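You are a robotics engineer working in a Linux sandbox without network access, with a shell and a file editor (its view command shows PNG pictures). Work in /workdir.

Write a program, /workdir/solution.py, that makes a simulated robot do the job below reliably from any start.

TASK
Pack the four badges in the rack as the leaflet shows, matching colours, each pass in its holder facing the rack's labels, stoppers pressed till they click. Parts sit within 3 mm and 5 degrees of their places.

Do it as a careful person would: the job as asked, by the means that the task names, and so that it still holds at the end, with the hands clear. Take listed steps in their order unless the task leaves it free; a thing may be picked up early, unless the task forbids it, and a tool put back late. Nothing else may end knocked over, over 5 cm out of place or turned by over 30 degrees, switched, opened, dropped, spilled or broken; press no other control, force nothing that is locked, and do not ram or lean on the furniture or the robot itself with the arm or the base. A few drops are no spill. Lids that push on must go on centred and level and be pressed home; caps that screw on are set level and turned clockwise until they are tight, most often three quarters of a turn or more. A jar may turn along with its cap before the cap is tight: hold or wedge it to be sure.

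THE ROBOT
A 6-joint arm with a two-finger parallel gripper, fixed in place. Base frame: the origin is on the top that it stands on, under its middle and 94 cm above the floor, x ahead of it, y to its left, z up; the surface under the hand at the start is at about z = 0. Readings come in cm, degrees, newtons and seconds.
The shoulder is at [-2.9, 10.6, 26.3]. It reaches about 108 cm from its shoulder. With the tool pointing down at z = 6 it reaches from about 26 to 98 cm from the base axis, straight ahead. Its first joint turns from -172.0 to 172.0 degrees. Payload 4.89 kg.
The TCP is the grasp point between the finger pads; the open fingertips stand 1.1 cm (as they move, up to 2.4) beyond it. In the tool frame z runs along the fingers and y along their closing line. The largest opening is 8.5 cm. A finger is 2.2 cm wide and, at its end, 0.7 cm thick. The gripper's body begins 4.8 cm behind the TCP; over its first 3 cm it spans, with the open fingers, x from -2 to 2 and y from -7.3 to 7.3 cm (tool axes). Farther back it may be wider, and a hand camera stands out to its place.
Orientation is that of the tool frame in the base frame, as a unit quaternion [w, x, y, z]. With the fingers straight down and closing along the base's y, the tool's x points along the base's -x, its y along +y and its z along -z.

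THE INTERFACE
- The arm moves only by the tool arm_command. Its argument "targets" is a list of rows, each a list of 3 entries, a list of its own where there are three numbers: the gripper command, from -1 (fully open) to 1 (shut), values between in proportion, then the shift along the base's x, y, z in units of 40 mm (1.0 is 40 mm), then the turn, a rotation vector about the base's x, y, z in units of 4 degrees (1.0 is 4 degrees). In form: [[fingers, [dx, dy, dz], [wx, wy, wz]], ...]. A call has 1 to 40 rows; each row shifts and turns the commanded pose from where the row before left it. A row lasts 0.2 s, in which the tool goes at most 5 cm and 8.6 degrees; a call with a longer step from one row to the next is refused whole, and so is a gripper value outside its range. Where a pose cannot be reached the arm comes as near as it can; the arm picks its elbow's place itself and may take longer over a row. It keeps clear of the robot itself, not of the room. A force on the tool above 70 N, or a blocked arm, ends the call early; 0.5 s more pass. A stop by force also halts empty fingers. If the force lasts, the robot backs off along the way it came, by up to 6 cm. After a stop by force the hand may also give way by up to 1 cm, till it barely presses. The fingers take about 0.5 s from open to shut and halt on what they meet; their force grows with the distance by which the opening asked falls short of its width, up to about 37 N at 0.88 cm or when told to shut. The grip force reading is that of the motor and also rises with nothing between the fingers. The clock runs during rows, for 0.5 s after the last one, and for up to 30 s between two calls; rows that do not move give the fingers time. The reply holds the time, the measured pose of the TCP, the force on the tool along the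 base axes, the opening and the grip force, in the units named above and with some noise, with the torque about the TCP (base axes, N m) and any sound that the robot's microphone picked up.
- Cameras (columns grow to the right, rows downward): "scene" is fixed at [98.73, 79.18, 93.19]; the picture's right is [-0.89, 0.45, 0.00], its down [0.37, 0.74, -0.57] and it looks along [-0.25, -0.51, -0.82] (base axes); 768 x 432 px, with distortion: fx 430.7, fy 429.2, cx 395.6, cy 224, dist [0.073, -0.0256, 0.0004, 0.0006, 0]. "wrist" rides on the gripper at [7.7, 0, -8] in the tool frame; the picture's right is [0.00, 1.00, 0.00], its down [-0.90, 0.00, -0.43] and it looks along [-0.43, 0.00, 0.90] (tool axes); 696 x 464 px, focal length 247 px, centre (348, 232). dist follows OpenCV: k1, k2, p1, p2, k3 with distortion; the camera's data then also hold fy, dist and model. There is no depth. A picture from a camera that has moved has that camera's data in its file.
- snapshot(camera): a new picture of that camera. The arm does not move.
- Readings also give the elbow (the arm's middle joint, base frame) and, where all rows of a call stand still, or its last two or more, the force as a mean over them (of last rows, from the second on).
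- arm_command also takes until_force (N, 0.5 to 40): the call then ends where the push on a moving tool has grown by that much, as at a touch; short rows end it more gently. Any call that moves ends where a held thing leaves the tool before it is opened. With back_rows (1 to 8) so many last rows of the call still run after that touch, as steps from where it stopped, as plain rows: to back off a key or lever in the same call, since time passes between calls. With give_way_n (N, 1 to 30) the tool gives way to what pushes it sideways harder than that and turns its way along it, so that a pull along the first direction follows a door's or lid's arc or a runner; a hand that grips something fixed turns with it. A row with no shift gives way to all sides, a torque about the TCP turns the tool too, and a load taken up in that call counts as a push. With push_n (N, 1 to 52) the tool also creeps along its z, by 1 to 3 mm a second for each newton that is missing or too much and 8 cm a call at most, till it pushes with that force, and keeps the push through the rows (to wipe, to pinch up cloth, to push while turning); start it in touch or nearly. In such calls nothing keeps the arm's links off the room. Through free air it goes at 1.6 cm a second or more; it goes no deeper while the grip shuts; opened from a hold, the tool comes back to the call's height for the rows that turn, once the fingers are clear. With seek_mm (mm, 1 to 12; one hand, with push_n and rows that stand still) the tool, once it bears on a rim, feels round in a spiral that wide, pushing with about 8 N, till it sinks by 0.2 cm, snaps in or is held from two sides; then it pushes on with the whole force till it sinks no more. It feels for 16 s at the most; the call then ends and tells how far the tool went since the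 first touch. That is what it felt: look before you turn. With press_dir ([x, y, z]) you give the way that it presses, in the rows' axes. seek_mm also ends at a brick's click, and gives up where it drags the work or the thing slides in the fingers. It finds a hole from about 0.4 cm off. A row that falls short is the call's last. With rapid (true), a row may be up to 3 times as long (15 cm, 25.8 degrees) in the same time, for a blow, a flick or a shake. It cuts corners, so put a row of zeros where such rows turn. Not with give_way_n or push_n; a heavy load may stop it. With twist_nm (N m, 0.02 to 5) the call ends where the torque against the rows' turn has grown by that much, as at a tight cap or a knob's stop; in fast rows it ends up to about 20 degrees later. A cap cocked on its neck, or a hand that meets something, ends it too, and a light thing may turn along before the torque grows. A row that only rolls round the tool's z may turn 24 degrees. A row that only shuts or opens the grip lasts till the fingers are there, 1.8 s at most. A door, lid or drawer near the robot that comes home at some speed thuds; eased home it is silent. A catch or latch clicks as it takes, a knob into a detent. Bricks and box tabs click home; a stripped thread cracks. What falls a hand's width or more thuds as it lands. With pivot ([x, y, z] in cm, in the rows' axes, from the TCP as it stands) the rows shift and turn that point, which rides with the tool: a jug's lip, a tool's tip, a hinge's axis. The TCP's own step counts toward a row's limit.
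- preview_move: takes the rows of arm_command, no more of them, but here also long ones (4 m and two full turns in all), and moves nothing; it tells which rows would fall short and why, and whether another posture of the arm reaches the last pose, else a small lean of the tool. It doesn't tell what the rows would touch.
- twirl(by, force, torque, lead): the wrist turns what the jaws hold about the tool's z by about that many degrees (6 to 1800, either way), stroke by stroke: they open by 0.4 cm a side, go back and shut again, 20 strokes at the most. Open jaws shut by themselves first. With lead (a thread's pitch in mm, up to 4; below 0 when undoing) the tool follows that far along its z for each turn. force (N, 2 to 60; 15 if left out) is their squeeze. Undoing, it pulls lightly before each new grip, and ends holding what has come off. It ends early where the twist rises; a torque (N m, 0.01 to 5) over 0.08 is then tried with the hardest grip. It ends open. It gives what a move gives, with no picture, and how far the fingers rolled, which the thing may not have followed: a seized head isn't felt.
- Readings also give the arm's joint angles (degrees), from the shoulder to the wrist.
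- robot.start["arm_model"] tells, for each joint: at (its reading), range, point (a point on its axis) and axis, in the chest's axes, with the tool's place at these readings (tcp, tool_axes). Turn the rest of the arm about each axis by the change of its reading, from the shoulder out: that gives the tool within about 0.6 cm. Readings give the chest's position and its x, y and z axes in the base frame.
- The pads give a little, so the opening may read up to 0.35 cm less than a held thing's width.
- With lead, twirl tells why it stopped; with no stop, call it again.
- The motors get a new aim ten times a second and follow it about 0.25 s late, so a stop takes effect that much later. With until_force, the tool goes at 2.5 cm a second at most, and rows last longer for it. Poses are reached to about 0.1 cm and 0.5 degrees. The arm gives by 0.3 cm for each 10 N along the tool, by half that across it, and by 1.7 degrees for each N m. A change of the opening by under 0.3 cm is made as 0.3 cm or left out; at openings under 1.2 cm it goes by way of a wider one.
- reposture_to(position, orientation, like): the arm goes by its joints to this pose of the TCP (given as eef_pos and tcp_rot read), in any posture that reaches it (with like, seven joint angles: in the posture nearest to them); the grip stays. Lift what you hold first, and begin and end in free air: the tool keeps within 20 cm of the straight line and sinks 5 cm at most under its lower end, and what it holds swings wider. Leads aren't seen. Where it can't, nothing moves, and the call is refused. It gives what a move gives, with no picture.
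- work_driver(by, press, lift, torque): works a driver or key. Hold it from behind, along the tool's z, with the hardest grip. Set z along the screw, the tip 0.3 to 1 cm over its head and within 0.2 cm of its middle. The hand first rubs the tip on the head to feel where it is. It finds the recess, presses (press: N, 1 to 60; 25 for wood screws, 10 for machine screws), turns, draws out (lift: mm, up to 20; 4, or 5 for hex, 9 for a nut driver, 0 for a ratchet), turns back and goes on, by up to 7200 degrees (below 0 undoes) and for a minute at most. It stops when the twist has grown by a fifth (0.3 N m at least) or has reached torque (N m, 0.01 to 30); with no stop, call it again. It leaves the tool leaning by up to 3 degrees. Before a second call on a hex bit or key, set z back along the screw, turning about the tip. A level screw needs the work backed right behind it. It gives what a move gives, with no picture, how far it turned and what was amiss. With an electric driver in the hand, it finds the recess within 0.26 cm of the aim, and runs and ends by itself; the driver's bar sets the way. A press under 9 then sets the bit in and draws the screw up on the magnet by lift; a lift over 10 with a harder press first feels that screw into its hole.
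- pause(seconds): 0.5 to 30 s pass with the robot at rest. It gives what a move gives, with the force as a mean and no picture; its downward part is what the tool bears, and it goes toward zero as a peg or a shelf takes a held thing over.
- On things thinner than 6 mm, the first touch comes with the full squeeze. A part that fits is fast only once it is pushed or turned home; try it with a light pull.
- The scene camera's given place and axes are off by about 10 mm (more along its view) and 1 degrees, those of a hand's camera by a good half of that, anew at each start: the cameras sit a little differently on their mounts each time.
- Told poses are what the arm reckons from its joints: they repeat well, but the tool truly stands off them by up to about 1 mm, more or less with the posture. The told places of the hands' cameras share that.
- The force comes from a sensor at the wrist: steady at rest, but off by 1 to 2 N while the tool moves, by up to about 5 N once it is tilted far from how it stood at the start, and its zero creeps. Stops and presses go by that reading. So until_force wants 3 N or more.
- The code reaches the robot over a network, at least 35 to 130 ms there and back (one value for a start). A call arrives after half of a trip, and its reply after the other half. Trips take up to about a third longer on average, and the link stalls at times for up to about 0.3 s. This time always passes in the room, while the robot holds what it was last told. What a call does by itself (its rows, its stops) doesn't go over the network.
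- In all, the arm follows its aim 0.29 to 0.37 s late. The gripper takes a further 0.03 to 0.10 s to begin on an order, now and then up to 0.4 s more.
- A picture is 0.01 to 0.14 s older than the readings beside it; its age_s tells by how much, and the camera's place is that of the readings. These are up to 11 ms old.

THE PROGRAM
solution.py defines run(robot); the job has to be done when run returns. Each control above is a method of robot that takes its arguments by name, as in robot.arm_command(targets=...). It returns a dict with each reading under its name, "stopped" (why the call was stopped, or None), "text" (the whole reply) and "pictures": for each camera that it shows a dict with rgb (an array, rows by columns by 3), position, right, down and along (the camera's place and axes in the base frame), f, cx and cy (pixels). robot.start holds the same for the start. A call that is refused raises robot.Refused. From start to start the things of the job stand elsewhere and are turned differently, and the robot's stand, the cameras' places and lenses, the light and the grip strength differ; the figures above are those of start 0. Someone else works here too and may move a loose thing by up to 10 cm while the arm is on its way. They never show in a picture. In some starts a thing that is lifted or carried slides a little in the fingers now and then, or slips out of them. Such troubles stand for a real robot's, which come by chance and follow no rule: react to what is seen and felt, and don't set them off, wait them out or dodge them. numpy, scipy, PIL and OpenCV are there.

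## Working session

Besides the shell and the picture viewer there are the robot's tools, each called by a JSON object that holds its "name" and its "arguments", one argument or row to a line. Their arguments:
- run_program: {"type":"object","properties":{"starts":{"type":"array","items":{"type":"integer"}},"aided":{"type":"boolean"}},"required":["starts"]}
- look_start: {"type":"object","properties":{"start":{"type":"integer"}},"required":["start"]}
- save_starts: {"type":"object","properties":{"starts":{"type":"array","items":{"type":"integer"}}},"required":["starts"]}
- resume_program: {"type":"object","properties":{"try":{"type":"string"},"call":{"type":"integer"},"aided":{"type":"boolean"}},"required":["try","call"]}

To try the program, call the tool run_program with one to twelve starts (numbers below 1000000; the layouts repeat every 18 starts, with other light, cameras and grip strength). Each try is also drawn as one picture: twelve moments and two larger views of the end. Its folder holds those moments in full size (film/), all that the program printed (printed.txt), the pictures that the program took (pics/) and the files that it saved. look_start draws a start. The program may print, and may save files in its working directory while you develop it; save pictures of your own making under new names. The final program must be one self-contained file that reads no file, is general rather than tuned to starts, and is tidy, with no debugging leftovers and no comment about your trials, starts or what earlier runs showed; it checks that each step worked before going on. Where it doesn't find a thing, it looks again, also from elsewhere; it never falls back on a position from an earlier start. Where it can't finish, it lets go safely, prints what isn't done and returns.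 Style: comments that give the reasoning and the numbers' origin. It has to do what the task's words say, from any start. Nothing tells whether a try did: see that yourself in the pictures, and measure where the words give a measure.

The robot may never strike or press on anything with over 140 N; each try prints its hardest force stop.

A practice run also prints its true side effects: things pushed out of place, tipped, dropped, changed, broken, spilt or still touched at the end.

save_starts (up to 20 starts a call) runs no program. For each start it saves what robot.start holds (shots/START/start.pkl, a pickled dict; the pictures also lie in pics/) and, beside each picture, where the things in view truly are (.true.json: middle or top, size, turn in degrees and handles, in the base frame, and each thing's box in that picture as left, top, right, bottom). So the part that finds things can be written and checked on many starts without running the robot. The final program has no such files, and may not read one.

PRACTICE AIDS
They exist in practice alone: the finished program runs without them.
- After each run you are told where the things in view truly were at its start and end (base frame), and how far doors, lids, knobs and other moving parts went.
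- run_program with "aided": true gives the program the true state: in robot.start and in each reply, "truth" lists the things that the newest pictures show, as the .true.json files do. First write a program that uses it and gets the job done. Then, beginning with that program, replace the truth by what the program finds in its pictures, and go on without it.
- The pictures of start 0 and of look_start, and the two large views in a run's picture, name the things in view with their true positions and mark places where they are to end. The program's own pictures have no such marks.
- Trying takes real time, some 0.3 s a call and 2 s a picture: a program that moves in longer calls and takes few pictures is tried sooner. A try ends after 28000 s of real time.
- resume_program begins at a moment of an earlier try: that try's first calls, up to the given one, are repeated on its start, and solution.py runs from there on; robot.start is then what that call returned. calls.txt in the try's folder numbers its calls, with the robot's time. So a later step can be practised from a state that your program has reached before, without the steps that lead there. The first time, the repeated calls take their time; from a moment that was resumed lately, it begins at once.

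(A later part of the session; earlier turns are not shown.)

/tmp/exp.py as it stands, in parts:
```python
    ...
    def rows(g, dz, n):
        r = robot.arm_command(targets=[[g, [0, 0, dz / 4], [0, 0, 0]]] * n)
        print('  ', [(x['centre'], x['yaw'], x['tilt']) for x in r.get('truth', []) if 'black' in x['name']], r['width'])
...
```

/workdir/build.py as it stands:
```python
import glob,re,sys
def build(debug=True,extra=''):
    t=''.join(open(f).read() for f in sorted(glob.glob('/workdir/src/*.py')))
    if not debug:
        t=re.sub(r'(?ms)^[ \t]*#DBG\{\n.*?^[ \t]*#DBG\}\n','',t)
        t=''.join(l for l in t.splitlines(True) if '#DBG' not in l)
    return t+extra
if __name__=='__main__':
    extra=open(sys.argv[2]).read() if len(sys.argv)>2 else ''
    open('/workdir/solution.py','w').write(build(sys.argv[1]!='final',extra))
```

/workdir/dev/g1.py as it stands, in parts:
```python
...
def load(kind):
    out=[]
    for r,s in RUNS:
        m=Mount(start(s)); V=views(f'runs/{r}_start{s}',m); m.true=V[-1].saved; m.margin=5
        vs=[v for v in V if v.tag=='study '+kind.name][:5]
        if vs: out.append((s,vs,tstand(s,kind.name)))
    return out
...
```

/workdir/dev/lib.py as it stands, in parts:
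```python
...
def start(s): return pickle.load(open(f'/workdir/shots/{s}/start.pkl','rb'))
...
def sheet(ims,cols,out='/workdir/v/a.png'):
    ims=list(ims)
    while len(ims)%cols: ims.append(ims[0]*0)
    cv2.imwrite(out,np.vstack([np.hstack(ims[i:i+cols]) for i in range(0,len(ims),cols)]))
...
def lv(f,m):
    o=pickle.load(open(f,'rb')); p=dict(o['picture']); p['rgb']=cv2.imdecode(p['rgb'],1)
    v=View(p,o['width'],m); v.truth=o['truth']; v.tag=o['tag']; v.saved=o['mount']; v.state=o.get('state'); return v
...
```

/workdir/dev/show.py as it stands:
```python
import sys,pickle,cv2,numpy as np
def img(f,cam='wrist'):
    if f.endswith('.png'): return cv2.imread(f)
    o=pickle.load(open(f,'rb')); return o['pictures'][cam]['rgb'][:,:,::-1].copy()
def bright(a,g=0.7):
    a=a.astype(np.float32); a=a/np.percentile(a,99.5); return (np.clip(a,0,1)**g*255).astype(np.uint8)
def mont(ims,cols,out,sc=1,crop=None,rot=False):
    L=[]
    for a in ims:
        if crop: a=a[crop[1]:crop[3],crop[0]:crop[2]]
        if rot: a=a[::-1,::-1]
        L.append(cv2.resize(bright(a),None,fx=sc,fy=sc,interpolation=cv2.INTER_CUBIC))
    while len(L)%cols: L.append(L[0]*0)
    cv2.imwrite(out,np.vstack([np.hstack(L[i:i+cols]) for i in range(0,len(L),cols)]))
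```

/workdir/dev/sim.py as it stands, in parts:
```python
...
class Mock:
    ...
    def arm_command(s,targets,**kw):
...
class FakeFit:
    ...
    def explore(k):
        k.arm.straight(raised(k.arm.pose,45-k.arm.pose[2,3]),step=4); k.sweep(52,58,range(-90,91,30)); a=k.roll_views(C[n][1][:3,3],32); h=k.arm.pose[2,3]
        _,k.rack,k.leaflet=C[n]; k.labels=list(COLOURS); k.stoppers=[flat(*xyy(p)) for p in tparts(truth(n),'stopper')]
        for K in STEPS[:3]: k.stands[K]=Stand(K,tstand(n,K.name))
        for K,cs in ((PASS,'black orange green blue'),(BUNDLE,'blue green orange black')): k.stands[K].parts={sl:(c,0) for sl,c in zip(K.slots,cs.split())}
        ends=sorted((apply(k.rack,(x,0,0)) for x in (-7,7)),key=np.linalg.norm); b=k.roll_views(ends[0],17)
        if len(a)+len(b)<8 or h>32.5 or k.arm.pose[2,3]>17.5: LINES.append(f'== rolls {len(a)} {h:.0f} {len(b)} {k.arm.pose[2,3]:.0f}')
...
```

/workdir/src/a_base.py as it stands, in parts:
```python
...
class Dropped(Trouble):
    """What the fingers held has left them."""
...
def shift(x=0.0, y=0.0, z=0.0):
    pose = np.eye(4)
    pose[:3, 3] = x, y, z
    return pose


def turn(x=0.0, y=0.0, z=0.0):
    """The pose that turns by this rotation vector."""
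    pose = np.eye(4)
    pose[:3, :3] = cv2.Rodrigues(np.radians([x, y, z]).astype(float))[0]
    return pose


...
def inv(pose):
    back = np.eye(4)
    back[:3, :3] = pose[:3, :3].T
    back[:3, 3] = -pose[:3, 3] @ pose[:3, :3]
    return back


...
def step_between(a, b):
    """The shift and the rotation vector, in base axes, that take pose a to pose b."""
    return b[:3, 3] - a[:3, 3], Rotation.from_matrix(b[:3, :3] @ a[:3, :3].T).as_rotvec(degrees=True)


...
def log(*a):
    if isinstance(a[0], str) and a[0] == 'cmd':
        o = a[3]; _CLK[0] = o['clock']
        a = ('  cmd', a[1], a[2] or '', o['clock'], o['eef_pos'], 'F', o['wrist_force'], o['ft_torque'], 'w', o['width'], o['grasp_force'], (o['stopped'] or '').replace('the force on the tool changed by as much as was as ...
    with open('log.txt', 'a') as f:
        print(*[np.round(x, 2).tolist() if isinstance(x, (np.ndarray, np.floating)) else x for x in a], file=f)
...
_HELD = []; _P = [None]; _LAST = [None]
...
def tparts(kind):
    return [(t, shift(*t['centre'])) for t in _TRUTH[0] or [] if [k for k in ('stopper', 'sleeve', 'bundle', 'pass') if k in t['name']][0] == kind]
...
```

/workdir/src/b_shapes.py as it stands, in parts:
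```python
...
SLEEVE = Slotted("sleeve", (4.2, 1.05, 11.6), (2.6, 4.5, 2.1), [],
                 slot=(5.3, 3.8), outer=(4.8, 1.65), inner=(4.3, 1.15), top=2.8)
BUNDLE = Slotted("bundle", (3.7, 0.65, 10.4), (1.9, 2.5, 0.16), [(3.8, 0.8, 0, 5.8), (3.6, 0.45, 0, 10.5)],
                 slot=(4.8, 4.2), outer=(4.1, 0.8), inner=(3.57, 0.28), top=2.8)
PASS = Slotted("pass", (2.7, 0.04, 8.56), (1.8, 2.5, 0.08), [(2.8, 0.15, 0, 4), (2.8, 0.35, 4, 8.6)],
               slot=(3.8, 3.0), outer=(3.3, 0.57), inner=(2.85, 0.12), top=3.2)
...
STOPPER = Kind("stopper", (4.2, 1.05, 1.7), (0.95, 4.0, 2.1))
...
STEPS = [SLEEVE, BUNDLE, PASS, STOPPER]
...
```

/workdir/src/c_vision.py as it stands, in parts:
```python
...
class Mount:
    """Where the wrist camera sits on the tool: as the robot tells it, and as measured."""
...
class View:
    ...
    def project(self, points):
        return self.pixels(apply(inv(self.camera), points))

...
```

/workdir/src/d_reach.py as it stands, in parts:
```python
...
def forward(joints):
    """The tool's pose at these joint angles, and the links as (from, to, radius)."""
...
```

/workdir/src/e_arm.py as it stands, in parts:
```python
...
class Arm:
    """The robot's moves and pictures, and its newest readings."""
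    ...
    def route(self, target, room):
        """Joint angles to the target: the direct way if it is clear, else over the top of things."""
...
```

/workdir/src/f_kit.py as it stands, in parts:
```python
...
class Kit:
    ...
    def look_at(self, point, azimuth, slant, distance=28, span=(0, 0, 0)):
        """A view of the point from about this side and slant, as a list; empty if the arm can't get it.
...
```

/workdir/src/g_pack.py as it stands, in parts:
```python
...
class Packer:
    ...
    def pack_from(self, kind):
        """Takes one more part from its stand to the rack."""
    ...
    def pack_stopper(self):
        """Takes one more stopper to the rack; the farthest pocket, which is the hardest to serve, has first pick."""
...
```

{"name": "run_program", "arguments": {
  "starts": [18,19,22,24,28,30,32,33,34,35],
  "aided": true
}}

```text
start 18: the program ran to its end; ended at 849 s after 368 calls; force stops 0; side effects: none; picture: runs/032_start18/film.png
truly, at the start (base frame, cm): clear badge sleeve middle [78.4, -9.5, 6.8], turned 91.0 degrees; orange lanyard bundle middle [62.5, 59.5, 6.2], turned 97.0 degrees; visitor pass middle [71.5, 48.5, 5.3], turned 87.0 degrees; clear badge sleeve middle [78.1, 1.1, 6.8], turned 91.0 degrees; black lanyard bundle middle [70.9, 60.4, 6.2], turned 97.0 degrees; staff pass middle [65.5, 48.8, 5.3], turned 87.0 degrees; clear badge sleeve middle [70.8, -9.7, 6.8], turned 91.0 degrees; blue lanyard bundle middle [61.4, 69.0, 6.2], turned 97.0 degrees; contractor pass middle [71.1, 40.9, 5.3], turned 87.0 degrees; clear badge sleeve middle [70.5, 0.9, 6.8], turned 91.0 degrees; green lanyard bundle middle [69.8, 70.0, 6.2], turned 97.0 degrees; press pass middle [65.3, 41.2, 5.3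], turned 87.0 degrees; sleeve stopper middle [58.9, 48.8, 0.9], turned -118.0 degrees; sleeve stopper middle [52.9, 3.4, 0.9], turned 103.0 degrees; sleeve stopper middle [60.2, 23.7, 0.9], turned -83.0 degrees; sleeve stopper middle [70.1, 18.6, 0.9], turned 31.0 degrees
truly, at the end (base frame, cm): clear badge sleeve middle [80.1, 14.4, 7.0], turned 90.0 degrees; orange lanyard bundle middle [80.2, 14.4, 6.7], turned 90.0 degrees; visitor pass middle [80.2, 14.4, 6.2], turned 90.0 degrees; clear badge sleeve middle [80.1, 24.8, 7.0], turned 90.0 degrees; black lanyard bundle middle [80.1, 24.8, 6.7], turned 91.0 degrees; staff pass middle [80.1, 24.8, 6.2], turned 91.0 degrees; clear badge sleeve middle [80.1, 35.2, 7.0], turned 90.0 degrees; blue lanyard bundle middle [80.2, 35.2, 6.7], turned 90.0 degrees; contractor pass middle [80.2, 35.2, 6.2], turned 90.0 degrees; clear badge sleeve middle [80.2, 45.6, 7.0], turned 90.0 degrees; green lanyard bundle middle [80.2, 45.6, 6.7], turned 90.0 degrees; press pass middle [80.2, 45.5, 6.2], turned 90.0 degrees; sleeve stopper middle [80.1, 14.4, 13.1], turned -90.0 degrees; sleeve stopper middle [80.1, 24.8, 13.1], turned 90.0 degrees; sleeve stopper middle [80.1, 35.2, 13.1], turned -90.0 degrees; sleeve stopper middle [80.2, 45.6, 13.1], turned 90.0 degrees
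All four badges are packed.

start 19: the program ran to its end; ended at 891 s after 408 calls; force stops 0; side effects: none; picture: runs/032_start19/film.png
truly, at the start (base frame, cm): clear badge sleeve middle [69.7, -20.5, 6.8], turned 64.0 degrees; orange lanyard bundle middle [82.3, 47.5, 6.2], turned 96.0 degrees; visitor pass middle [65.9, 25.2, 5.3], turned 89.0 degrees; clear badge sleeve middle [74.4, -11.0, 6.8], turned 64.0 degrees; black lanyard bundle middle [90.6, 48.5, 6.2], turned 96.0 degrees; staff pass middle [59.9, 25.3, 5.3], turned 89.0 degrees; clear badge sleeve middle [62.9, -17.1, 6.8], turned 64.0 degrees; blue lanyard bundle middle [81.2, 57.1, 6.2], turned 96.0 degrees; contractor pass middle [65.7, 17.6, 5.3], turned 89.0 degrees; clear badge sleeve middle [67.6, -7.6, 6.8], turned 64.0 degrees; green lanyard bundle middle [89.5, 58.0, 6.2], turned 96.0 degrees; press pass middle [60.0, 17.7, 5.3], turned 89.0 degrees; sleeve stopper middle [77.1, 16.9, 0.9], turned -115.0 degrees; sleeve stopper middle [95.2, 7.2, 0.9], turned -112.0 degrees; sleeve stopper middle [63.7, 5.3, 0.9], turned -82.0 degrees; sleeve stopper middle [74.9, 5.1, 0.9], turned 33.0 degrees
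truly, at the end (base frame, cm): clear badge sleeve middle [85.1, 14.7, 7.0], turned 90.0 degrees; orange lanyard bundle middle [85.1, 4.4, 6.7], turned 90.0 degrees; visitor pass middle [85.1, 4.5, 6.2], turned 90.0 degrees; clear badge sleeve middle [85.1, 4.4, 7.0], turned 90.0 degrees; black lanyard bundle middle [85.1, 14.7, 6.7], turned 90.0 degrees; staff pass middle [85.1, 14.7, 6.2], turned 90.0 degrees; clear badge sleeve middle [85.2, 35.6, 7.0], turned 90.0 degrees; blue lanyard bundle middle [85.2, 25.2, 6.7], turned 90.0 degrees; contractor pass middle [85.2, 25.1, 6.2], turned 89.0 degrees; clear badge sleeve middle [85.1, 25.2, 7.0], turned 90.0 degrees; green lanyard bundle middle [85.2, 35.5, 6.7], turned 90.0 degrees; press pass middle [85.1, 35.5, 6.2], turned 90.0 degrees; sleeve stopper middle [85.1, 4.4, 13.1], turned -90.0 degrees; sleeve stopper middle [85.2, 35.6, 13.1], turned -90.0 degrees; sleeve stopper middle [85.1, 25.2, 13.1], turned -90.0 degrees; sleeve stopper middle [85.1, 14.7, 13.1], turned 90.0 degrees
Setback: a stopper is not where it was
All four badges are packed.

start 22: the program ran to its end; ended at 927 s after 423 calls; force stops 0; side effects: none; picture: runs/032_start22/film.png
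truly, at the start (base frame, cm): clear badge sleeve middle [92.2, -14.4, 6.8], turned 157.0 degrees; orange lanyard bundle middle [15.7, -40.4, 6.2], turned 166.0 degrees; visitor pass middle [27.7, -32.0, 5.3], turned -180.0 degrees; clear badge sleeve middle [82.4, -10.2, 6.8], turned 157.0 degrees; black lanyard bundle middle [17.8, -32.2, 6.2], turned 166.0 degrees; staff pass middle [27.7, -38.0, 5.3], turned -180.0 degrees; clear badge sleeve middle [89.2, -21.4, 6.8], turned 157.0 degrees; blue lanyard bundle middle [6.4, -38.0, 6.2], turned 166.0 degrees; contractor pass middle [35.3, -32.0, 5.3], turned -180.0 degrees; clear badge sleeve middle [79.4, -17.2, 6.8], turned 157.0 degrees; green lanyard bundle middle [8.5, -29.8, 6.2], turned 166.0 degrees; press pass middle [35.3, -37.8, 5.3], turned -180.0 degrees; sleeve stopper middle [59.7, -36.2, 0.9], turned -20.0 degrees; sleeve stopper middle [85.1, -37.8, 0.9], turned 131.0 degrees; sleeve stopper middle [72.6, -34.6, 0.9], turned 36.0 degrees; sleeve stopper middle [48.8, -32.9, 0.9], turned -12.0 degrees
truly, at the end (base frame, cm): clear badge sleeve middle [29.3, -19.9, 7.0], turned -180.0 degrees; orange lanyard bundle middle [60.6, -19.7, 6.7], turned -180.0 degrees; visitor pass middle [60.6, -19.7, 6.2], turned 180.0 degrees; clear badge sleeve middle [50.2, -19.9, 7.0], turned 180.0 degrees; black lanyard bundle middle [50.2, -19.8, 6.7], turned -180.0 degrees; staff pass middle [50.2, -19.8, 6.2], turned -180.0 degrees; clear badge sleeve middle [39.8, -19.8, 7.0], turned 180.0 degrees; blue lanyard bundle middle [39.8, -19.9, 6.7], turned -180.0 degrees; contractor pass middle [39.9, -19.9, 6.2], turned -180.0 degrees; clear badge sleeve middle [60.6, -19.9, 7.0], turned -180.0 degrees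; green lanyard bundle middle [29.3, -19.8, 6.7], turned -180.0 degrees; press pass middle [29.2, -19.8, 6.2], turned -179.0 degrees; sleeve stopper middle [39.8, -19.8, 13.1], turned 0.0 degrees; sleeve stopper middle [60.6, -19.8, 13.1], turned 180.0 degrees; sleeve stopper middle [50.2, -19.9, 13.1], turned 0.0 degrees; sleeve stopper middle [29.3, -19.9, 13.1], turned 0.0 degrees
Setback: the grip read 0.0 cm
All four badges are packed.

start 24: the program ran to its end; ended at 848 s after 394 calls; force stops 0; side effects: none; picture: runs/032_start24/film.png
truly, at the start (base frame, cm): clear badge sleeve middle [73.0, -14.2, 6.8], turned 90.0 degrees; orange lanyard bundle middle [66.4, 54.5, 6.2], turned 103.0 degrees; visitor pass middle [58.6, 38.8, 5.3], turned 54.0 degrees; clear badge sleeve middle [73.0, -3.6, 6.8], turned 90.0 degrees; black lanyard bundle middle [74.6, 56.4, 6.2], turned 103.0 degrees; staff pass middle [53.7, 42.3, 5.3], turned 54.0 degrees; clear badge sleeve middle [65.4, -14.2, 6.8], turned 90.0 degrees; blue lanyard bundle middle [64.3, 63.9, 6.2], turned 103.0 degrees; contractor pass middle [54.2, 32.6, 5.3], turned 54.0 degrees; clear badge sleeve middle [65.4, -3.6, 6.8], turned 90.0 degrees; green lanyard bundle middle [72.5, 65.8, 6.2], turned 103.0 degrees; press pass middle [49.5, 35.9, 5.3], turned 54.0 degrees; sleeve stopper middle [60.3, 22.1, 0.9], turned 128.0 degrees; sleeve stopper middle [54.3, -7.9, 0.9], turned 3.0 degrees; sleeve stopper middle [50.7, 4.8, 0.9], turned -92.0 degrees; sleeve stopper middle [90.0, -4.3, 0.9], turned 38.0 degrees
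truly, at the end (base frame, cm): clear badge sleeve middle [75.1, 9.4, 7.0], turned 90.0 degrees; orange lanyard bundle middle [75.1, 9.4, 6.7], turned 90.0 degrees; visitor pass middle [75.1, 9.5, 6.2], turned 90.0 degrees; clear badge sleeve middle [75.1, 19.8, 7.0], turned 90.0 degrees; black lanyard bundle middle [75.1, 19.9, 6.7], turned 90.0 degrees; staff pass middle [75.1, 19.9, 6.2], turned 90.0 degrees; clear badge sleeve middle [75.1, 30.2, 7.0], turned 90.0 degrees; blue lanyard bundle middle [75.1, 30.2, 6.7], turned 90.0 degrees; contractor pass middle [75.1, 30.2, 6.2], turned 90.0 degrees; clear badge sleeve middle [75.1, 40.6, 7.0], turned 90.0 degrees; green lanyard bundle middle [75.1, 40.6, 6.7], turned 90.0 degrees; press pass middle [75.1, 40.6, 6.2], turned 90.0 degrees; sleeve stopper middle [75.1, 40.6, 13.1], turned 90.0 degrees; sleeve stopper middle [75.1, 19.8, 13.1], turned 90.0 degrees; sleeve stopper middle [75.1, 30.2, 13.1], turned -90.0 degrees; sleeve stopper middle [75.1, 9.4, 13.1], turned 90.0 degrees
Setback: a part slipped out of the fingers
All four badges are packed.

start 28: the program ran to its end; ended at 646 s after 315 calls; force stops 0; side effects: none; picture: runs/032_start28/film.png
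truly, at the start (base frame, cm): clear badge sleeve middle [69.7, -20.5, 6.8], turned 85.0 degrees; orange lanyard bundle middle [69.2, 54.2, 6.2], turned 55.0 degrees; visitor pass middle [58.8, 37.6, 5.3], turned 126.0 degrees; clear badge sleeve middle [70.7, -10.0, 6.8], turned 85.0 degrees; black lanyard bundle middle [76.1, 49.4, 6.2], turned 55.0 degrees; staff pass middle [53.9, 34.1, 5.3], turned 126.0 degrees; clear badge sleeve middle [62.1, -19.8, 6.8], turned 85.0 degrees; blue lanyard bundle middle [74.7, 62.1, 6.2], turned 55.0 degrees; contractor pass middle [63.2, 31.4, 5.3], turned 126.0 degrees; clear badge sleeve middle [63.1, -9.3, 6.8], turned 85.0 degrees; green lanyard bundle middle [81.6, 57.2, 6.2], turned 55.0 degrees; press pass middle [58.6, 28.1, 5.3], turned 126.0 degrees; sleeve stopper middle [58.3, 17.2, 0.9], turned 161.0 degrees; sleeve stopper middle [71.0, 15.2, 0.9], turned -171.0 degrees; sleeve stopper middle [54.2, -1.2, 0.9], turned -114.0 degrees; sleeve stopper middle [64.8, 1.7, 0.9], turned 129.0 degrees
truly, at the end (base frame, cm): clear badge sleeve middle [80.1, 14.8, 7.0], turned 90.0 degrees; orange lanyard bundle middle [80.2, 4.1, 6.7], turned 90.0 degrees; visitor pass middle [50.8, 31.8, 1.8], turned 126.0 degrees; clear badge sleeve middle [80.1, 4.4, 7.0], turned 90.0 degrees; black lanyard bundle middle [80.2, 14.8, 6.7], turned 90.0 degrees; staff pass middle [80.1, 14.7, 6.2], turned 90.0 degrees; clear badge sleeve middle [80.1, 25.2, 7.0], turned 90.0 degrees; blue lanyard bundle middle [80.1, 25.1, 6.7], turned 90.0 degrees; contractor pass middle [63.3, 31.4, 5.3], turned 126.0 degrees; clear badge sleeve middle [80.1, 35.6, 7.0], turned 90.0 degrees; green lanyard bundle middle [80.1, 35.6, 6.7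], turned 90.0 degrees; press pass middle [80.1, 35.6, 6.2], turned 90.0 degrees; sleeve stopper middle [58.3, 17.2, 0.9], turned 161.0 degrees; sleeve stopper middle [71.0, 15.2, 0.9], turned -171.0 degrees; sleeve stopper middle [54.2, -1.2, 0.9], turned -114.0 degrees; sleeve stopper middle [64.8, 1.7, 0.9], turned 129.0 degrees
Setback: a part slipped out of the fingers
Setback: the grip read 0.0 cm
Setback: the grip read 0.0 cm
Setback: the grip read 0.0 cm
Setback: the grip read 0.0 cm
Setback: the grip read 0.0 cm
Setback: the grip read 0.0 cm
Stopped: too many tries at one part
Not done: badge 1 of 4 lacks its pass, stopper
Not done: badge 2 of 4 lacks its stopper
Not done: badge 3 of 4 lacks its pass, stopper
Not done: badge 4 of 4 lacks its stopper

start 30: the program ran to its end; ended at 860 s after 378 calls; force stops 0; side effects: none; picture: runs/032_start30/film.png
truly, at the start (base frame, cm): clear badge sleeve middle [46.9, -1.6, 6.8], turned 83.0 degrees; orange lanyard bundle middle [41.0, 73.3, 6.2], turned 118.0 degrees; visitor pass middle [26.5, 61.5, 5.3], turned 99.0 degrees; clear badge sleeve middle [48.2, 8.9, 6.8], turned 83.0 degrees; black lanyard bundle middle [48.4, 77.3, 6.2], turned 118.0 degrees; staff pass middle [20.6, 60.6, 5.3], turned 99.0 degrees; clear badge sleeve middle [39.4, -0.7, 6.8], turned 83.0 degrees; blue lanyard bundle middle [36.4, 81.7, 6.2], turned 118.0 degrees; contractor pass middle [27.7, 54.0, 5.3], turned 99.0 degrees; clear badge sleeve middle [40.6, 9.8, 6.8], turned 83.0 degrees; green lanyard bundle middle [43.8, 85.7, 6.2], turned 118.0 degrees; press pass middle [22.0, 53.1, 5.3], turned 99.0 degrees; sleeve stopper middle [28.1, 41.1, 0.9], turned 153.0 degrees; sleeve stopper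 middle [28.5, 32.4, 0.9], turned -18.0 degrees; sleeve stopper middle [22.2, 12.4, 0.9], turned 31.0 degrees; sleeve stopper middle [12.1, 43.8, 0.9], turned 40.0 degrees
truly, at the end (base frame, cm): clear badge sleeve middle [40.1, 39.8, 7.0], turned 90.0 degrees; orange lanyard bundle middle [40.2, 29.4, 6.7], turned 89.0 degrees; visitor pass middle [40.2, 29.3, 6.2], turned 89.0 degrees; clear badge sleeve middle [40.1, 29.4, 7.0], turned 90.0 degrees; black lanyard bundle middle [40.2, 39.8, 6.7], turned 90.0 degrees; staff pass middle [40.2, 39.8, 6.2], turned 90.0 degrees; clear badge sleeve middle [40.1, 60.7, 7.0], turned 90.0 degrees; blue lanyard bundle middle [40.1, 50.3, 6.7], turned 90.0 degrees; contractor pass middle [40.1, 50.3, 6.2], turned 89.0 degrees; clear badge sleeve middle [40.1, 50.3, 7.0], turned 90.0 degrees; green lanyard bundle middle [40.2, 60.6, 6.7], turned 90.0 degrees; press pass middle [40.2, 60.7, 6.2], turned 90.0 degrees; sleeve stopper middle [40.1, 50.3, 13.1], turned 90.0 degrees; sleeve stopper middle [40.1, 60.7, 13.1], turned -90.0 degrees; sleeve stopper middle [40.1, 29.4, 13.1], turned 90.0 degrees; sleeve stopper middle [40.1, 39.8, 13.1], turned 90.0 degrees
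All four badges are packed.

start 32: the program ran to its end; ended at 917 s after 413 calls; force stops 0; side effects: none; picture: runs/032_start32/film.png
truly, at the start (base frame, cm): clear badge sleeve middle [93.0, 7.1, 6.8], turned 134.0 degrees; orange lanyard bundle middle [28.3, 48.5, 6.2], turned 98.0 degrees; visitor pass middle [49.6, 38.0, 5.3], turned 120.0 degrees; clear badge sleeve middle [85.6, 14.7, 6.8], turned 134.0 degrees; black lanyard bundle middle [36.6, 49.6, 6.2], turned 98.0 degrees; staff pass middle [44.5, 34.9, 5.3], turned 120.0 degrees; clear badge sleeve middle [87.5, 1.8, 6.8], turned 134.0 degrees; blue lanyard bundle middle [26.9, 58.0, 6.2], turned 98.0 degrees; contractor pass middle [53.5, 31.4, 5.3], turned 120.0 degrees; clear badge sleeve middle [80.1, 9.4, 6.8], turned 134.0 degrees; green lanyard bundle middle [35.2, 59.2, 6.2], turned 98.0 degrees; press pass middle [48.5, 28.5, 5.3], turned 120.0 degrees; sleeve stopper middle [102.3, 19.9, 0.9], turned 169.0 degrees; sleeve stopper middle [71.5, 18.6, 0.9], turned 174.0 degrees; sleeve stopper middle [65.0, 26.4, 0.9], turned 132.0 degrees; sleeve stopper middle [74.2, 0.1, 0.9], turned -38.0 degrees
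truly, at the end (base frame, cm): clear badge sleeve middle [56.2, 50.1, 7.0], turned 135.0 degrees; orange lanyard bundle middle [78.5, 28.0, 6.7], turned 135.0 degrees; clear badge sleeve middle [71.0, 35.3, 7.0], turned 135.0 degrees; black lanyard bundle middle [71.0, 35.5, 6.7], turned 135.0 degrees; clear badge sleeve middle [63.7, 42.6, 7.0], turned 135.0 degrees; blue lanyard bundle middle [63.7, 42.7, 6.7], turned 135.0 degrees; clear badge sleeve middle [78.4, 27.9, 7.0], turned 135.0 degrees; green lanyard bundle middle [56.3, 50.2, 6.7], turned 135.0 degrees; sleeve stopper middle [56.2, 50.1, 13.1], turned -45.0 degrees; sleeve stopper middle [71.0, 35.3, 13.1], turned 135.0 degrees; sleeve stopper middle [78.4, 27.9, 13.1], turned 135.0 degrees; sleeve stopper middle [63.7, 42.6, 13.1], turned -45.0 degrees; badge packing rack middle [67.2, 39.0, 2.0], turned 135.0 degrees; pass stand middle [49.2, 33.3, 1.6], turned 121.0 degrees
Setback: the fingers landed on something
Setback: the fingers landed on something
Setback: the fingers landed on something
All four badges are packed.

start 33: the program ran to its end; ended at 828 s after 375 calls; force stops 0; side effects: none; picture: runs/032_start33/film.png
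truly, at the start (base frame, cm): clear badge sleeve middle [62.8, -23.4, 6.8], turned 70.0 degrees; orange lanyard bundle middle [66.1, 52.3, 6.2], turned 73.0 degrees; visitor pass middle [59.2, 38.7, 5.3], turned 77.0 degrees; clear badge sleeve middle [66.5, -13.5, 6.8], turned 70.0 degrees; black lanyard bundle middle [74.1, 49.8, 6.2], turned 73.0 degrees; staff pass middle [53.3, 40.1, 5.3], turned 77.0 degrees; clear badge sleeve middle [55.7, -20.7, 6.8], turned 70.0 degrees; blue lanyard bundle middle [69.0, 61.4, 6.2], turned 73.0 degrees; contractor pass middle [57.4, 31.3, 5.3], turned 77.0 degrees; clear badge sleeve middle [59.4, -10.8, 6.8], turned 70.0 degrees; green lanyard bundle middle [77.0, 58.9, 6.2], turned 73.0 degrees; press pass middle [51.8, 32.6, 5.3], turned 77.0 degrees; sleeve stopper middle [89.5, -4.6, 0.9], turned 176.0 degrees; sleeve stopper middle [49.9, 16.7, 0.9], turned 101.0 degrees; sleeve stopper middle [64.1, 18.9, 0.9], turned -180.0 degrees; sleeve stopper middle [64.7, 2.4, 0.9], turned -159.0 degrees
truly, at the end (base frame, cm): clear badge sleeve middle [75.1, 4.4, 7.0], turned 90.0 degrees; orange lanyard bundle middle [75.1, 4.4, 6.7], turned 90.0 degrees; clear badge sleeve middle [75.1, 14.8, 7.0], turned 90.0 degrees; black lanyard bundle middle [75.1, 14.8, 6.7], turned 90.0 degrees; clear badge sleeve middle [75.1, 35.6, 7.0], turned 90.0 degrees; blue lanyard bundle middle [75.2, 25.1, 6.7], turned 90.0 degrees; clear badge sleeve middle [75.1, 25.2, 7.0], turned 90.0 degrees; green lanyard bundle middle [75.2, 35.7, 6.7], turned 90.0 degrees; sleeve stopper middle [75.1, 4.4, 13.1], turned -90.0 degrees; sleeve stopper middle [75.1, 14.8, 13.1], turned 90.0 degrees; sleeve stopper middle [75.1, 35.6, 13.1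], turned -90.0 degrees; sleeve stopper middle [75.1, 25.2, 13.1], turned -90.0 degrees; badge packing rack middle [75.1, 20.0, 2.0], turned 90.0 degrees; pass stand middle [55.5, 35.6, 1.6], turned 77.0 degrees
Setback: a part slipped out of the fingers
All four badges are packed.

start 34: the program ran to its end; ended at 409 s after 174 calls; force stops 0; side effects: none; picture: runs/032_start34/film.png
truly, at the start (base frame, cm): clear badge sleeve middle [82.6, -22.5, 6.8], turned 77.0 degrees; orange lanyard bundle middle [77.3, 51.2, 6.2], turned 86.0 degrees; visitor pass middle [72.6, 32.3, 5.3], turned 93.0 degrees; clear badge sleeve middle [85.0, -12.2, 6.8], turned 77.0 degrees; black lanyard bundle middle [85.7, 50.7, 6.2], turned 86.0 degrees; staff pass middle [66.6, 32.0, 5.3], turned 93.0 degrees; clear badge sleeve middle [75.2, -20.7, 6.8], turned 77.0 degrees; blue lanyard bundle middle [77.9, 60.8, 6.2], turned 86.0 degrees; contractor pass middle [72.9, 24.7, 5.3], turned 93.0 degrees; clear badge sleeve middle [77.6, -10.4, 6.8], turned 77.0 degrees; green lanyard bundle middle [86.3, 60.3, 6.2], turned 86.0 degrees; press pass middle [67.2, 24.5, 5.3], turned 93.0 degrees; sleeve stopper middle [64.4, 13.0, 0.9], turned 30.0 degrees; sleeve stopper middle [66.0, -3.0, 0.9], turned 90.0 degrees; sleeve stopper middle [64.2, -17.9, 0.9], turned 159.0 degrees; sleeve stopper middle [74.8, 10.7, 0.9], turned -170.0 degrees
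truly, at the end (base frame, cm): clear badge sleeve middle [85.1, 14.7, 7.0], turned 90.0 degrees; orange lanyard bundle middle [85.2, 4.3, 6.7], turned 90.0 degrees; visitor pass middle [72.6, 32.3, 5.3], turned 93.0 degrees; clear badge sleeve middle [85.2, 4.3, 7.0], turned 90.0 degrees; black lanyard bundle middle [92.5, 21.7, 0.8], turned 89.0 degrees; staff pass middle [66.6, 32.0, 5.3], turned 93.0 degrees; clear badge sleeve middle [85.2, 35.6, 7.0], turned 90.0 degrees; blue lanyard bundle middle [85.2, 25.0, 6.7], turned 90.0 degrees; contractor pass middle [72.9, 24.7, 5.3], turned 93.0 degrees; clear badge sleeve middle [85.1, 25.1, 7.0], turned 90.0 degrees; green lanyard bundle middle [86.4, 60.3, 6.2], turned 86.0 degrees; press pass middle [67.2, 24.5, 5.3], turned 93.0 degrees; sleeve stopper middle [64.4, 13.0, 0.9], turned 30.0 degrees; sleeve stopper middle [66.0, -3.0, 0.9], turned 90.0 degrees; sleeve stopper middle [64.2, -17.9, 0.9], turned 159.0 degrees; sleeve stopper middle [74.8, 10.7, 0.9], turned -170.0 degrees
Stopped: a bundle slipped out of the fingers and has fallen over
Not done: badge 1 of 4 lacks its pass, stopper
Not done: badge 2 of 4 lacks its bundle, pass, stopper
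Not done: badge 3 of 4 lacks its pass, stopper
Not done: badge 4 of 4 lacks its bundle, pass, stopper

start 35: the program ran to its end; ended at 900 s after 404 calls; force stops 0; side effects: none; picture: runs/032_start35/film.png
truly, at the start (base frame, cm): clear badge sleeve middle [73.7, -18.3, 6.8], turned 87.0 degrees; orange lanyard bundle middle [72.0, 54.4, 6.2], turned 120.0 degrees; visitor pass middle [70.3, 41.7, 5.3], turned 81.0 degrees; clear badge sleeve middle [74.3, -7.8, 6.8], turned 87.0 degrees; black lanyard bundle middle [79.3, 58.6, 6.2], turned 120.0 degrees; staff pass middle [64.4, 42.7, 5.3], turned 81.0 degrees; clear badge sleeve middle [66.1, -17.9, 6.8], turned 87.0 degrees; blue lanyard bundle middle [67.3, 62.8, 6.2], turned 120.0 degrees; contractor pass middle [69.1, 34.2, 5.3], turned 81.0 degrees; clear badge sleeve middle [66.7, -7.3, 6.8], turned 87.0 degrees; green lanyard bundle middle [74.6, 66.9, 6.2], turned 120.0 degrees; press pass middle [63.5, 35.1, 5.3], turned 81.0 degrees; sleeve stopper middle [62.5, 4.3, 0.9], turned 68.0 degrees; sleeve stopper middle [48.2, 5.7, 0.9], turned 119.0 degrees; sleeve stopper middle [61.8, 24.1, 0.9], turned 6.0 degrees; sleeve stopper middle [70.7, 15.3, 0.9], turned 19.0 degrees
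truly, at the end (base frame, cm): clear badge sleeve middle [80.1, 19.8, 7.0], turned 90.0 degrees; orange lanyard bundle middle [80.2, 9.5, 6.7], turned 90.0 degrees; clear badge sleeve middle [80.1, 9.4, 7.0], turned 90.0 degrees; black lanyard bundle middle [80.2, 19.8, 6.7], turned 90.0 degrees; clear badge sleeve middle [80.1, 30.2, 7.0], turned 90.0 degrees; blue lanyard bundle middle [80.2, 30.2, 6.7], turned 90.0 degrees; clear badge sleeve middle [80.1, 40.7, 7.0], turned 90.0 degrees; green lanyard bundle middle [80.1, 40.6, 6.7], turned 90.0 degrees; sleeve stopper middle [80.1, 19.8, 13.1], turned 90.0 degrees; sleeve stopper middle [80.1, 9.4, 13.1], turned 90.0 degrees; sleeve stopper middle [80.1, 40.7, 13.1], turned 90.0 degrees; sleeve stopper middle [80.1, 30.2, 13.1], turned 90.0 degrees; badge packing rack middle [80.1, 25.0, 2.0], turned 90.0 degrees; pass stand middle [66.6, 38.5, 1.6], turned 80.0 degrees; badge leaflet middle [44.3, 35.8, 13.3], turned 93.0 degrees
All four badges are packed.
```

```bash
cd /workdir; for s in 19 22 24 28 32 33 34; do echo "# $s"; grep "^== \|^! hand\|^! setback\|^! truth \[(\|^TROUBLE\|^! gauge\|^! insert" runs/032_start$s/log.txt | grep -B1 "^! [st]\|left the\|^TROUBLE" | grep -v "^--" | cut -c1-140 | awk '!s[$0]++' | head -9; done; cd dev; python end.py 032 | grep -v "^   sl" | grep "start\|[+-]0\.[2-9]\|[A-Z]\|?" | tr '\n' ' ' | cut -c1-1500
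```

```text
# 19
== take stopper [74.92, 5.13, 32.72] pocket 3 lean 0.0
! setback a stopper is not where it was
# 22
== take stopper [48.86, -32.72, 168.18] pocket 0 lean 0.0
! setback the grip read 0.0 cm
# 24
== take bundle (-4.8, -4.2) ('black', 180) pocket 1 lean 5.0
! setback a part slipped out of the fingers
# 28
== take pass (3.8, -3.0) ('orange', 180) pocket 0 lean 0.0
! setback a part slipped out of the fingers
! truth [('visitor pass', [50.9, 31.8, 1.8], 114)]
! setback the grip read 0.0 cm
! truth [('visitor pass', [50.8, 31.8, 1.8], 114)]
TROUBLE too many tries at one part
# 32
== take stopper [74.5, 0.46, 140.62] pocket 2 lean 0.0
! setback the fingers landed on something
== take stopper [74.35, 0.35, 140.64] pocket 2 lean 0.0
== take stopper [74.32, 0.37, 140.54] pocket 2 lean 0.0
# 33
== take pass (3.8, 3.0) ('black', 180) pocket 1 lean 0.0
! setback a part slipped out of the fingers
# 34
== take bundle (-4.8, -4.2) ('black', 180) pocket 1 lean 25.0
! hand 403.8 30.0 [-9.92, -0.1, -17.35] tilt 0 [1.5, 11.9] w 0.0 stopped in row 12: the held thing left the tool; the commanded pose is now 
TROUBLE a bundle slipped out of the fingers and has fallen over
! truth [('black lanyar', [92.5, 21.7, 1.0], 96)]
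032_start18 est     sl  +0.04,+0.14  +0.04,+0.14  +0.04,+0.13  +0.04,+0.23     bu  +0.04,+0.24  +0.04,+0.14  +0.04,+0.23  +0.04,+0.23     pa  +0.04,+0.24  +0.04,+0.14  +0.04,+0.23  +0.14,+0.23 032_start19 est 032_start22 est 032_start24 est 032_start28 est     bu  +0.31,-0.04  +0.01,+0.01  +0.10,-0.05  +0.00,-0.01     pa  ?  +0.10,-0.10  ?  +0.00,-0.01 032_start30 est 032_start32 est     sl  +0.21,-0.15  +0.14,-0.10  +0.22,-0.05  +0.01,-0.01     bu  +0.21,-0.01  +0.00,+0.04  +0.15,+0.02  +0.01,+0.13     pa  +0.28,+0.06  +0.00,+0.04  +0.08,+0.09  -0.06,+0.21 032_start33 est     bu  +0.04,+0.09  +0.04,+0.11  +0.14,+0.22  -0.06,+0.24     pa  +0.04,+0.09  +0.04,+0.21  +0.04,+0.12  +0.04,+0.24 032_start34 est     bu  +0.07,+0.08  ?  +0.17,+0.13  ?     pa  ?  ?  ?  ? 032_start35 est 
```

```bash
cd /workdir/dev; cat > u9.py <<'E'
from lib import *
def last(d,tag):
    s=int(d.split('start')[1]); m=Mount(start(s%18))
    for f in sorted(glob.glob(f'/workdir/runs/{d}/v[0-9]*.pkl'))[::-1]:
        if pickle.load(open(f,'rb'))['tag']==tag: v=lv(f,m); m.true=v.saved; m.margin=5; return v
def crop(v,p,r=75):
    u=v.project(np.array([p]))[0].round().astype(int); im=cv2.copyMakeBorder(bright(v.rgb[:,:,::-1]),200,200,200,200,0)
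    return cv2.resize(im[u[1]+200-r:u[1]+200+r,u[0]+200-r:u[0]+200+r],(450,450),interpolation=cv2.INTER_CUBIC)
sheet([crop(last('032_start34','trouble'),(92.5,21.7,1)),crop(last('032_start34','end'),(92.5,21.7,1)),crop(last('032_start28','trouble'),(50.8,31.8,1.8)),crop(last('028_start14','trouble'),(81.2,15,3.9),110)],4)
E
python u9.py
```

```text
(no output)
```

View /workdir/v/a.png

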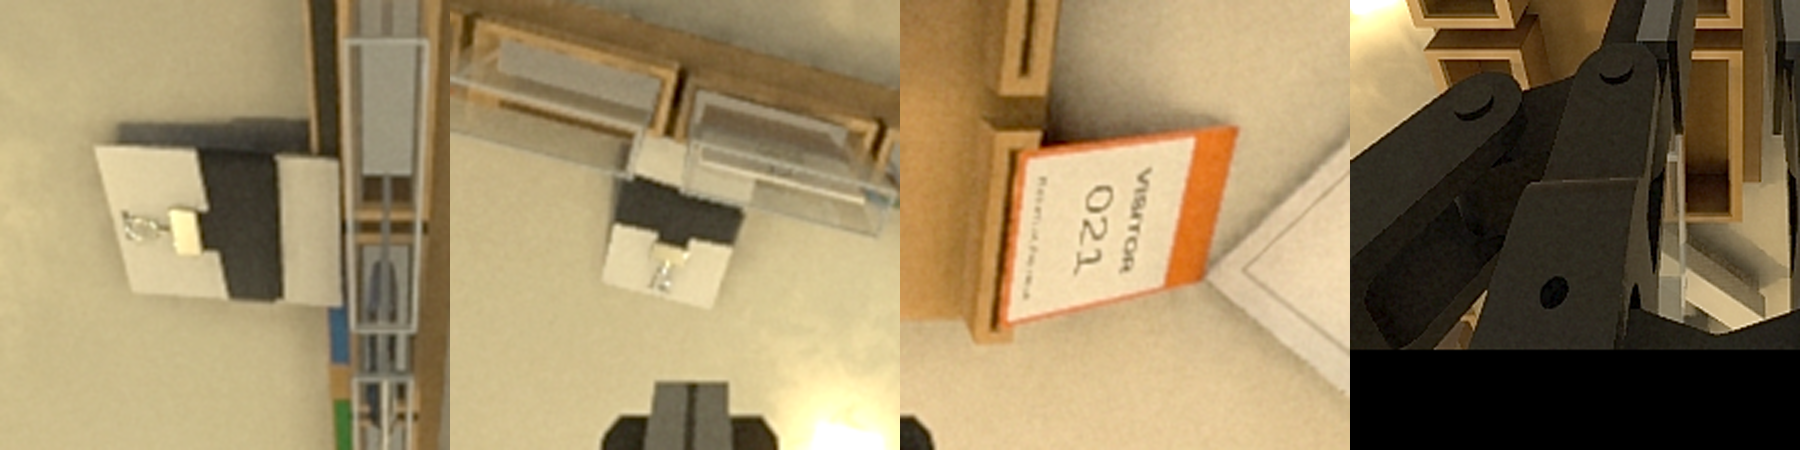

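```bash
cd /workdir; cat > dev/drop.py <<'E'
_rng=np.random.default_rng(int(time.time()))
def let_fall(arm,poses):
    """test only: opens the fingers part way along these poses"""
    j=int(_rng.integers(1,len(poses)+1)); rows=[]
    for i,pose in enumerate(poses[:j+1]):
        move,spin=(p.round(2) for p in step_between(arm.aim,pose)); arm.aim=shift(*arm.aim[:3,3]+move)@turn(*spin)@shift(*-arm.aim[:3,3])@arm.aim
        rows.append([1.0 if i<j-1 else 0.2,(move/4).tolist(),(spin/4).tolist()])
    arm.fingers=0.2; arm.reply=arm.robot.arm_command(targets=rows+[[0.2,[0,0,0],[0,0,0]]]*3); arm.held,arm.load=0.0,(); _HELD[:]=[]
    log('! let fall at',j,len(poses),arm.pose[:3,3]); raise Dropped('a part slipped out of the fingers')
def arm_drop(P):
    def travel(target,room):
        if not P.arm.held: return Arm.travel(P.arm,target,room)
        del P.arm.travel; let_fall(P.arm,[forward(q)[0] for q in P.arm.route(target,room)])
    P.arm.travel=travel
E
cat dev/drop.py > dev/x4.py; cat >> dev/x4.py <<'E'
def run(robot):
    P=Packer(robot); _P[0]=P; kit=P.kit; kit.explore()
    def install(kind,k,turned):
        try: Packer.install(P,kind,k,turned)
        except Dropped:
            c=P.arm.pose@inv(P.grasp); below=np.r_[c[:2,3],2]; _TAG[0]='far '+kind.name; out=np.degrees(np.arctan2(c[1,3],c[0,3]))
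            for az in (180,60,-60): kit.look_at(below,out+az,18,38,span=(0,0,0))
            T=[t for t,_ in tparts(kind.name) if t['tilt']>8 or kind is STOPPER]
            if T:
                t=min(T,key=lambda t:np.linalg.norm(t['centre']-below)); log('! fell',t['name'],t['centre'],t['yaw'],t['tilt'],t['foot_top_z'],'from',below); _TAG[0]='near '+kind.name
                for az in (135,-135,45,-45): kit.look_at(np.array(t['centre']),out+az,22,24)
            else: log('! fell unseen',kind.name)
            kit.packed[k]+=1
    P.install=install
    for kind,n in ((SLEEVE,int(_rng.integers(1,4))),(BUNDLE,0),(PASS,0),(STOPPER,0)):
        kit.packed=[STEPS.index(kind)]*4
        try:
            for _ in range(n): P.pack_from(kind)
            arm_drop(P)
            for _ in range(3):
                if 'travel' in vars(P.arm): P.pack_stopper() if kind is STOPPER else P.pack_from(kind)
        except (Trouble,Stuck) as e: log('TROUBLE',e)
E
python build.py dbg dev/x4.py
```

```text
(no output)
```

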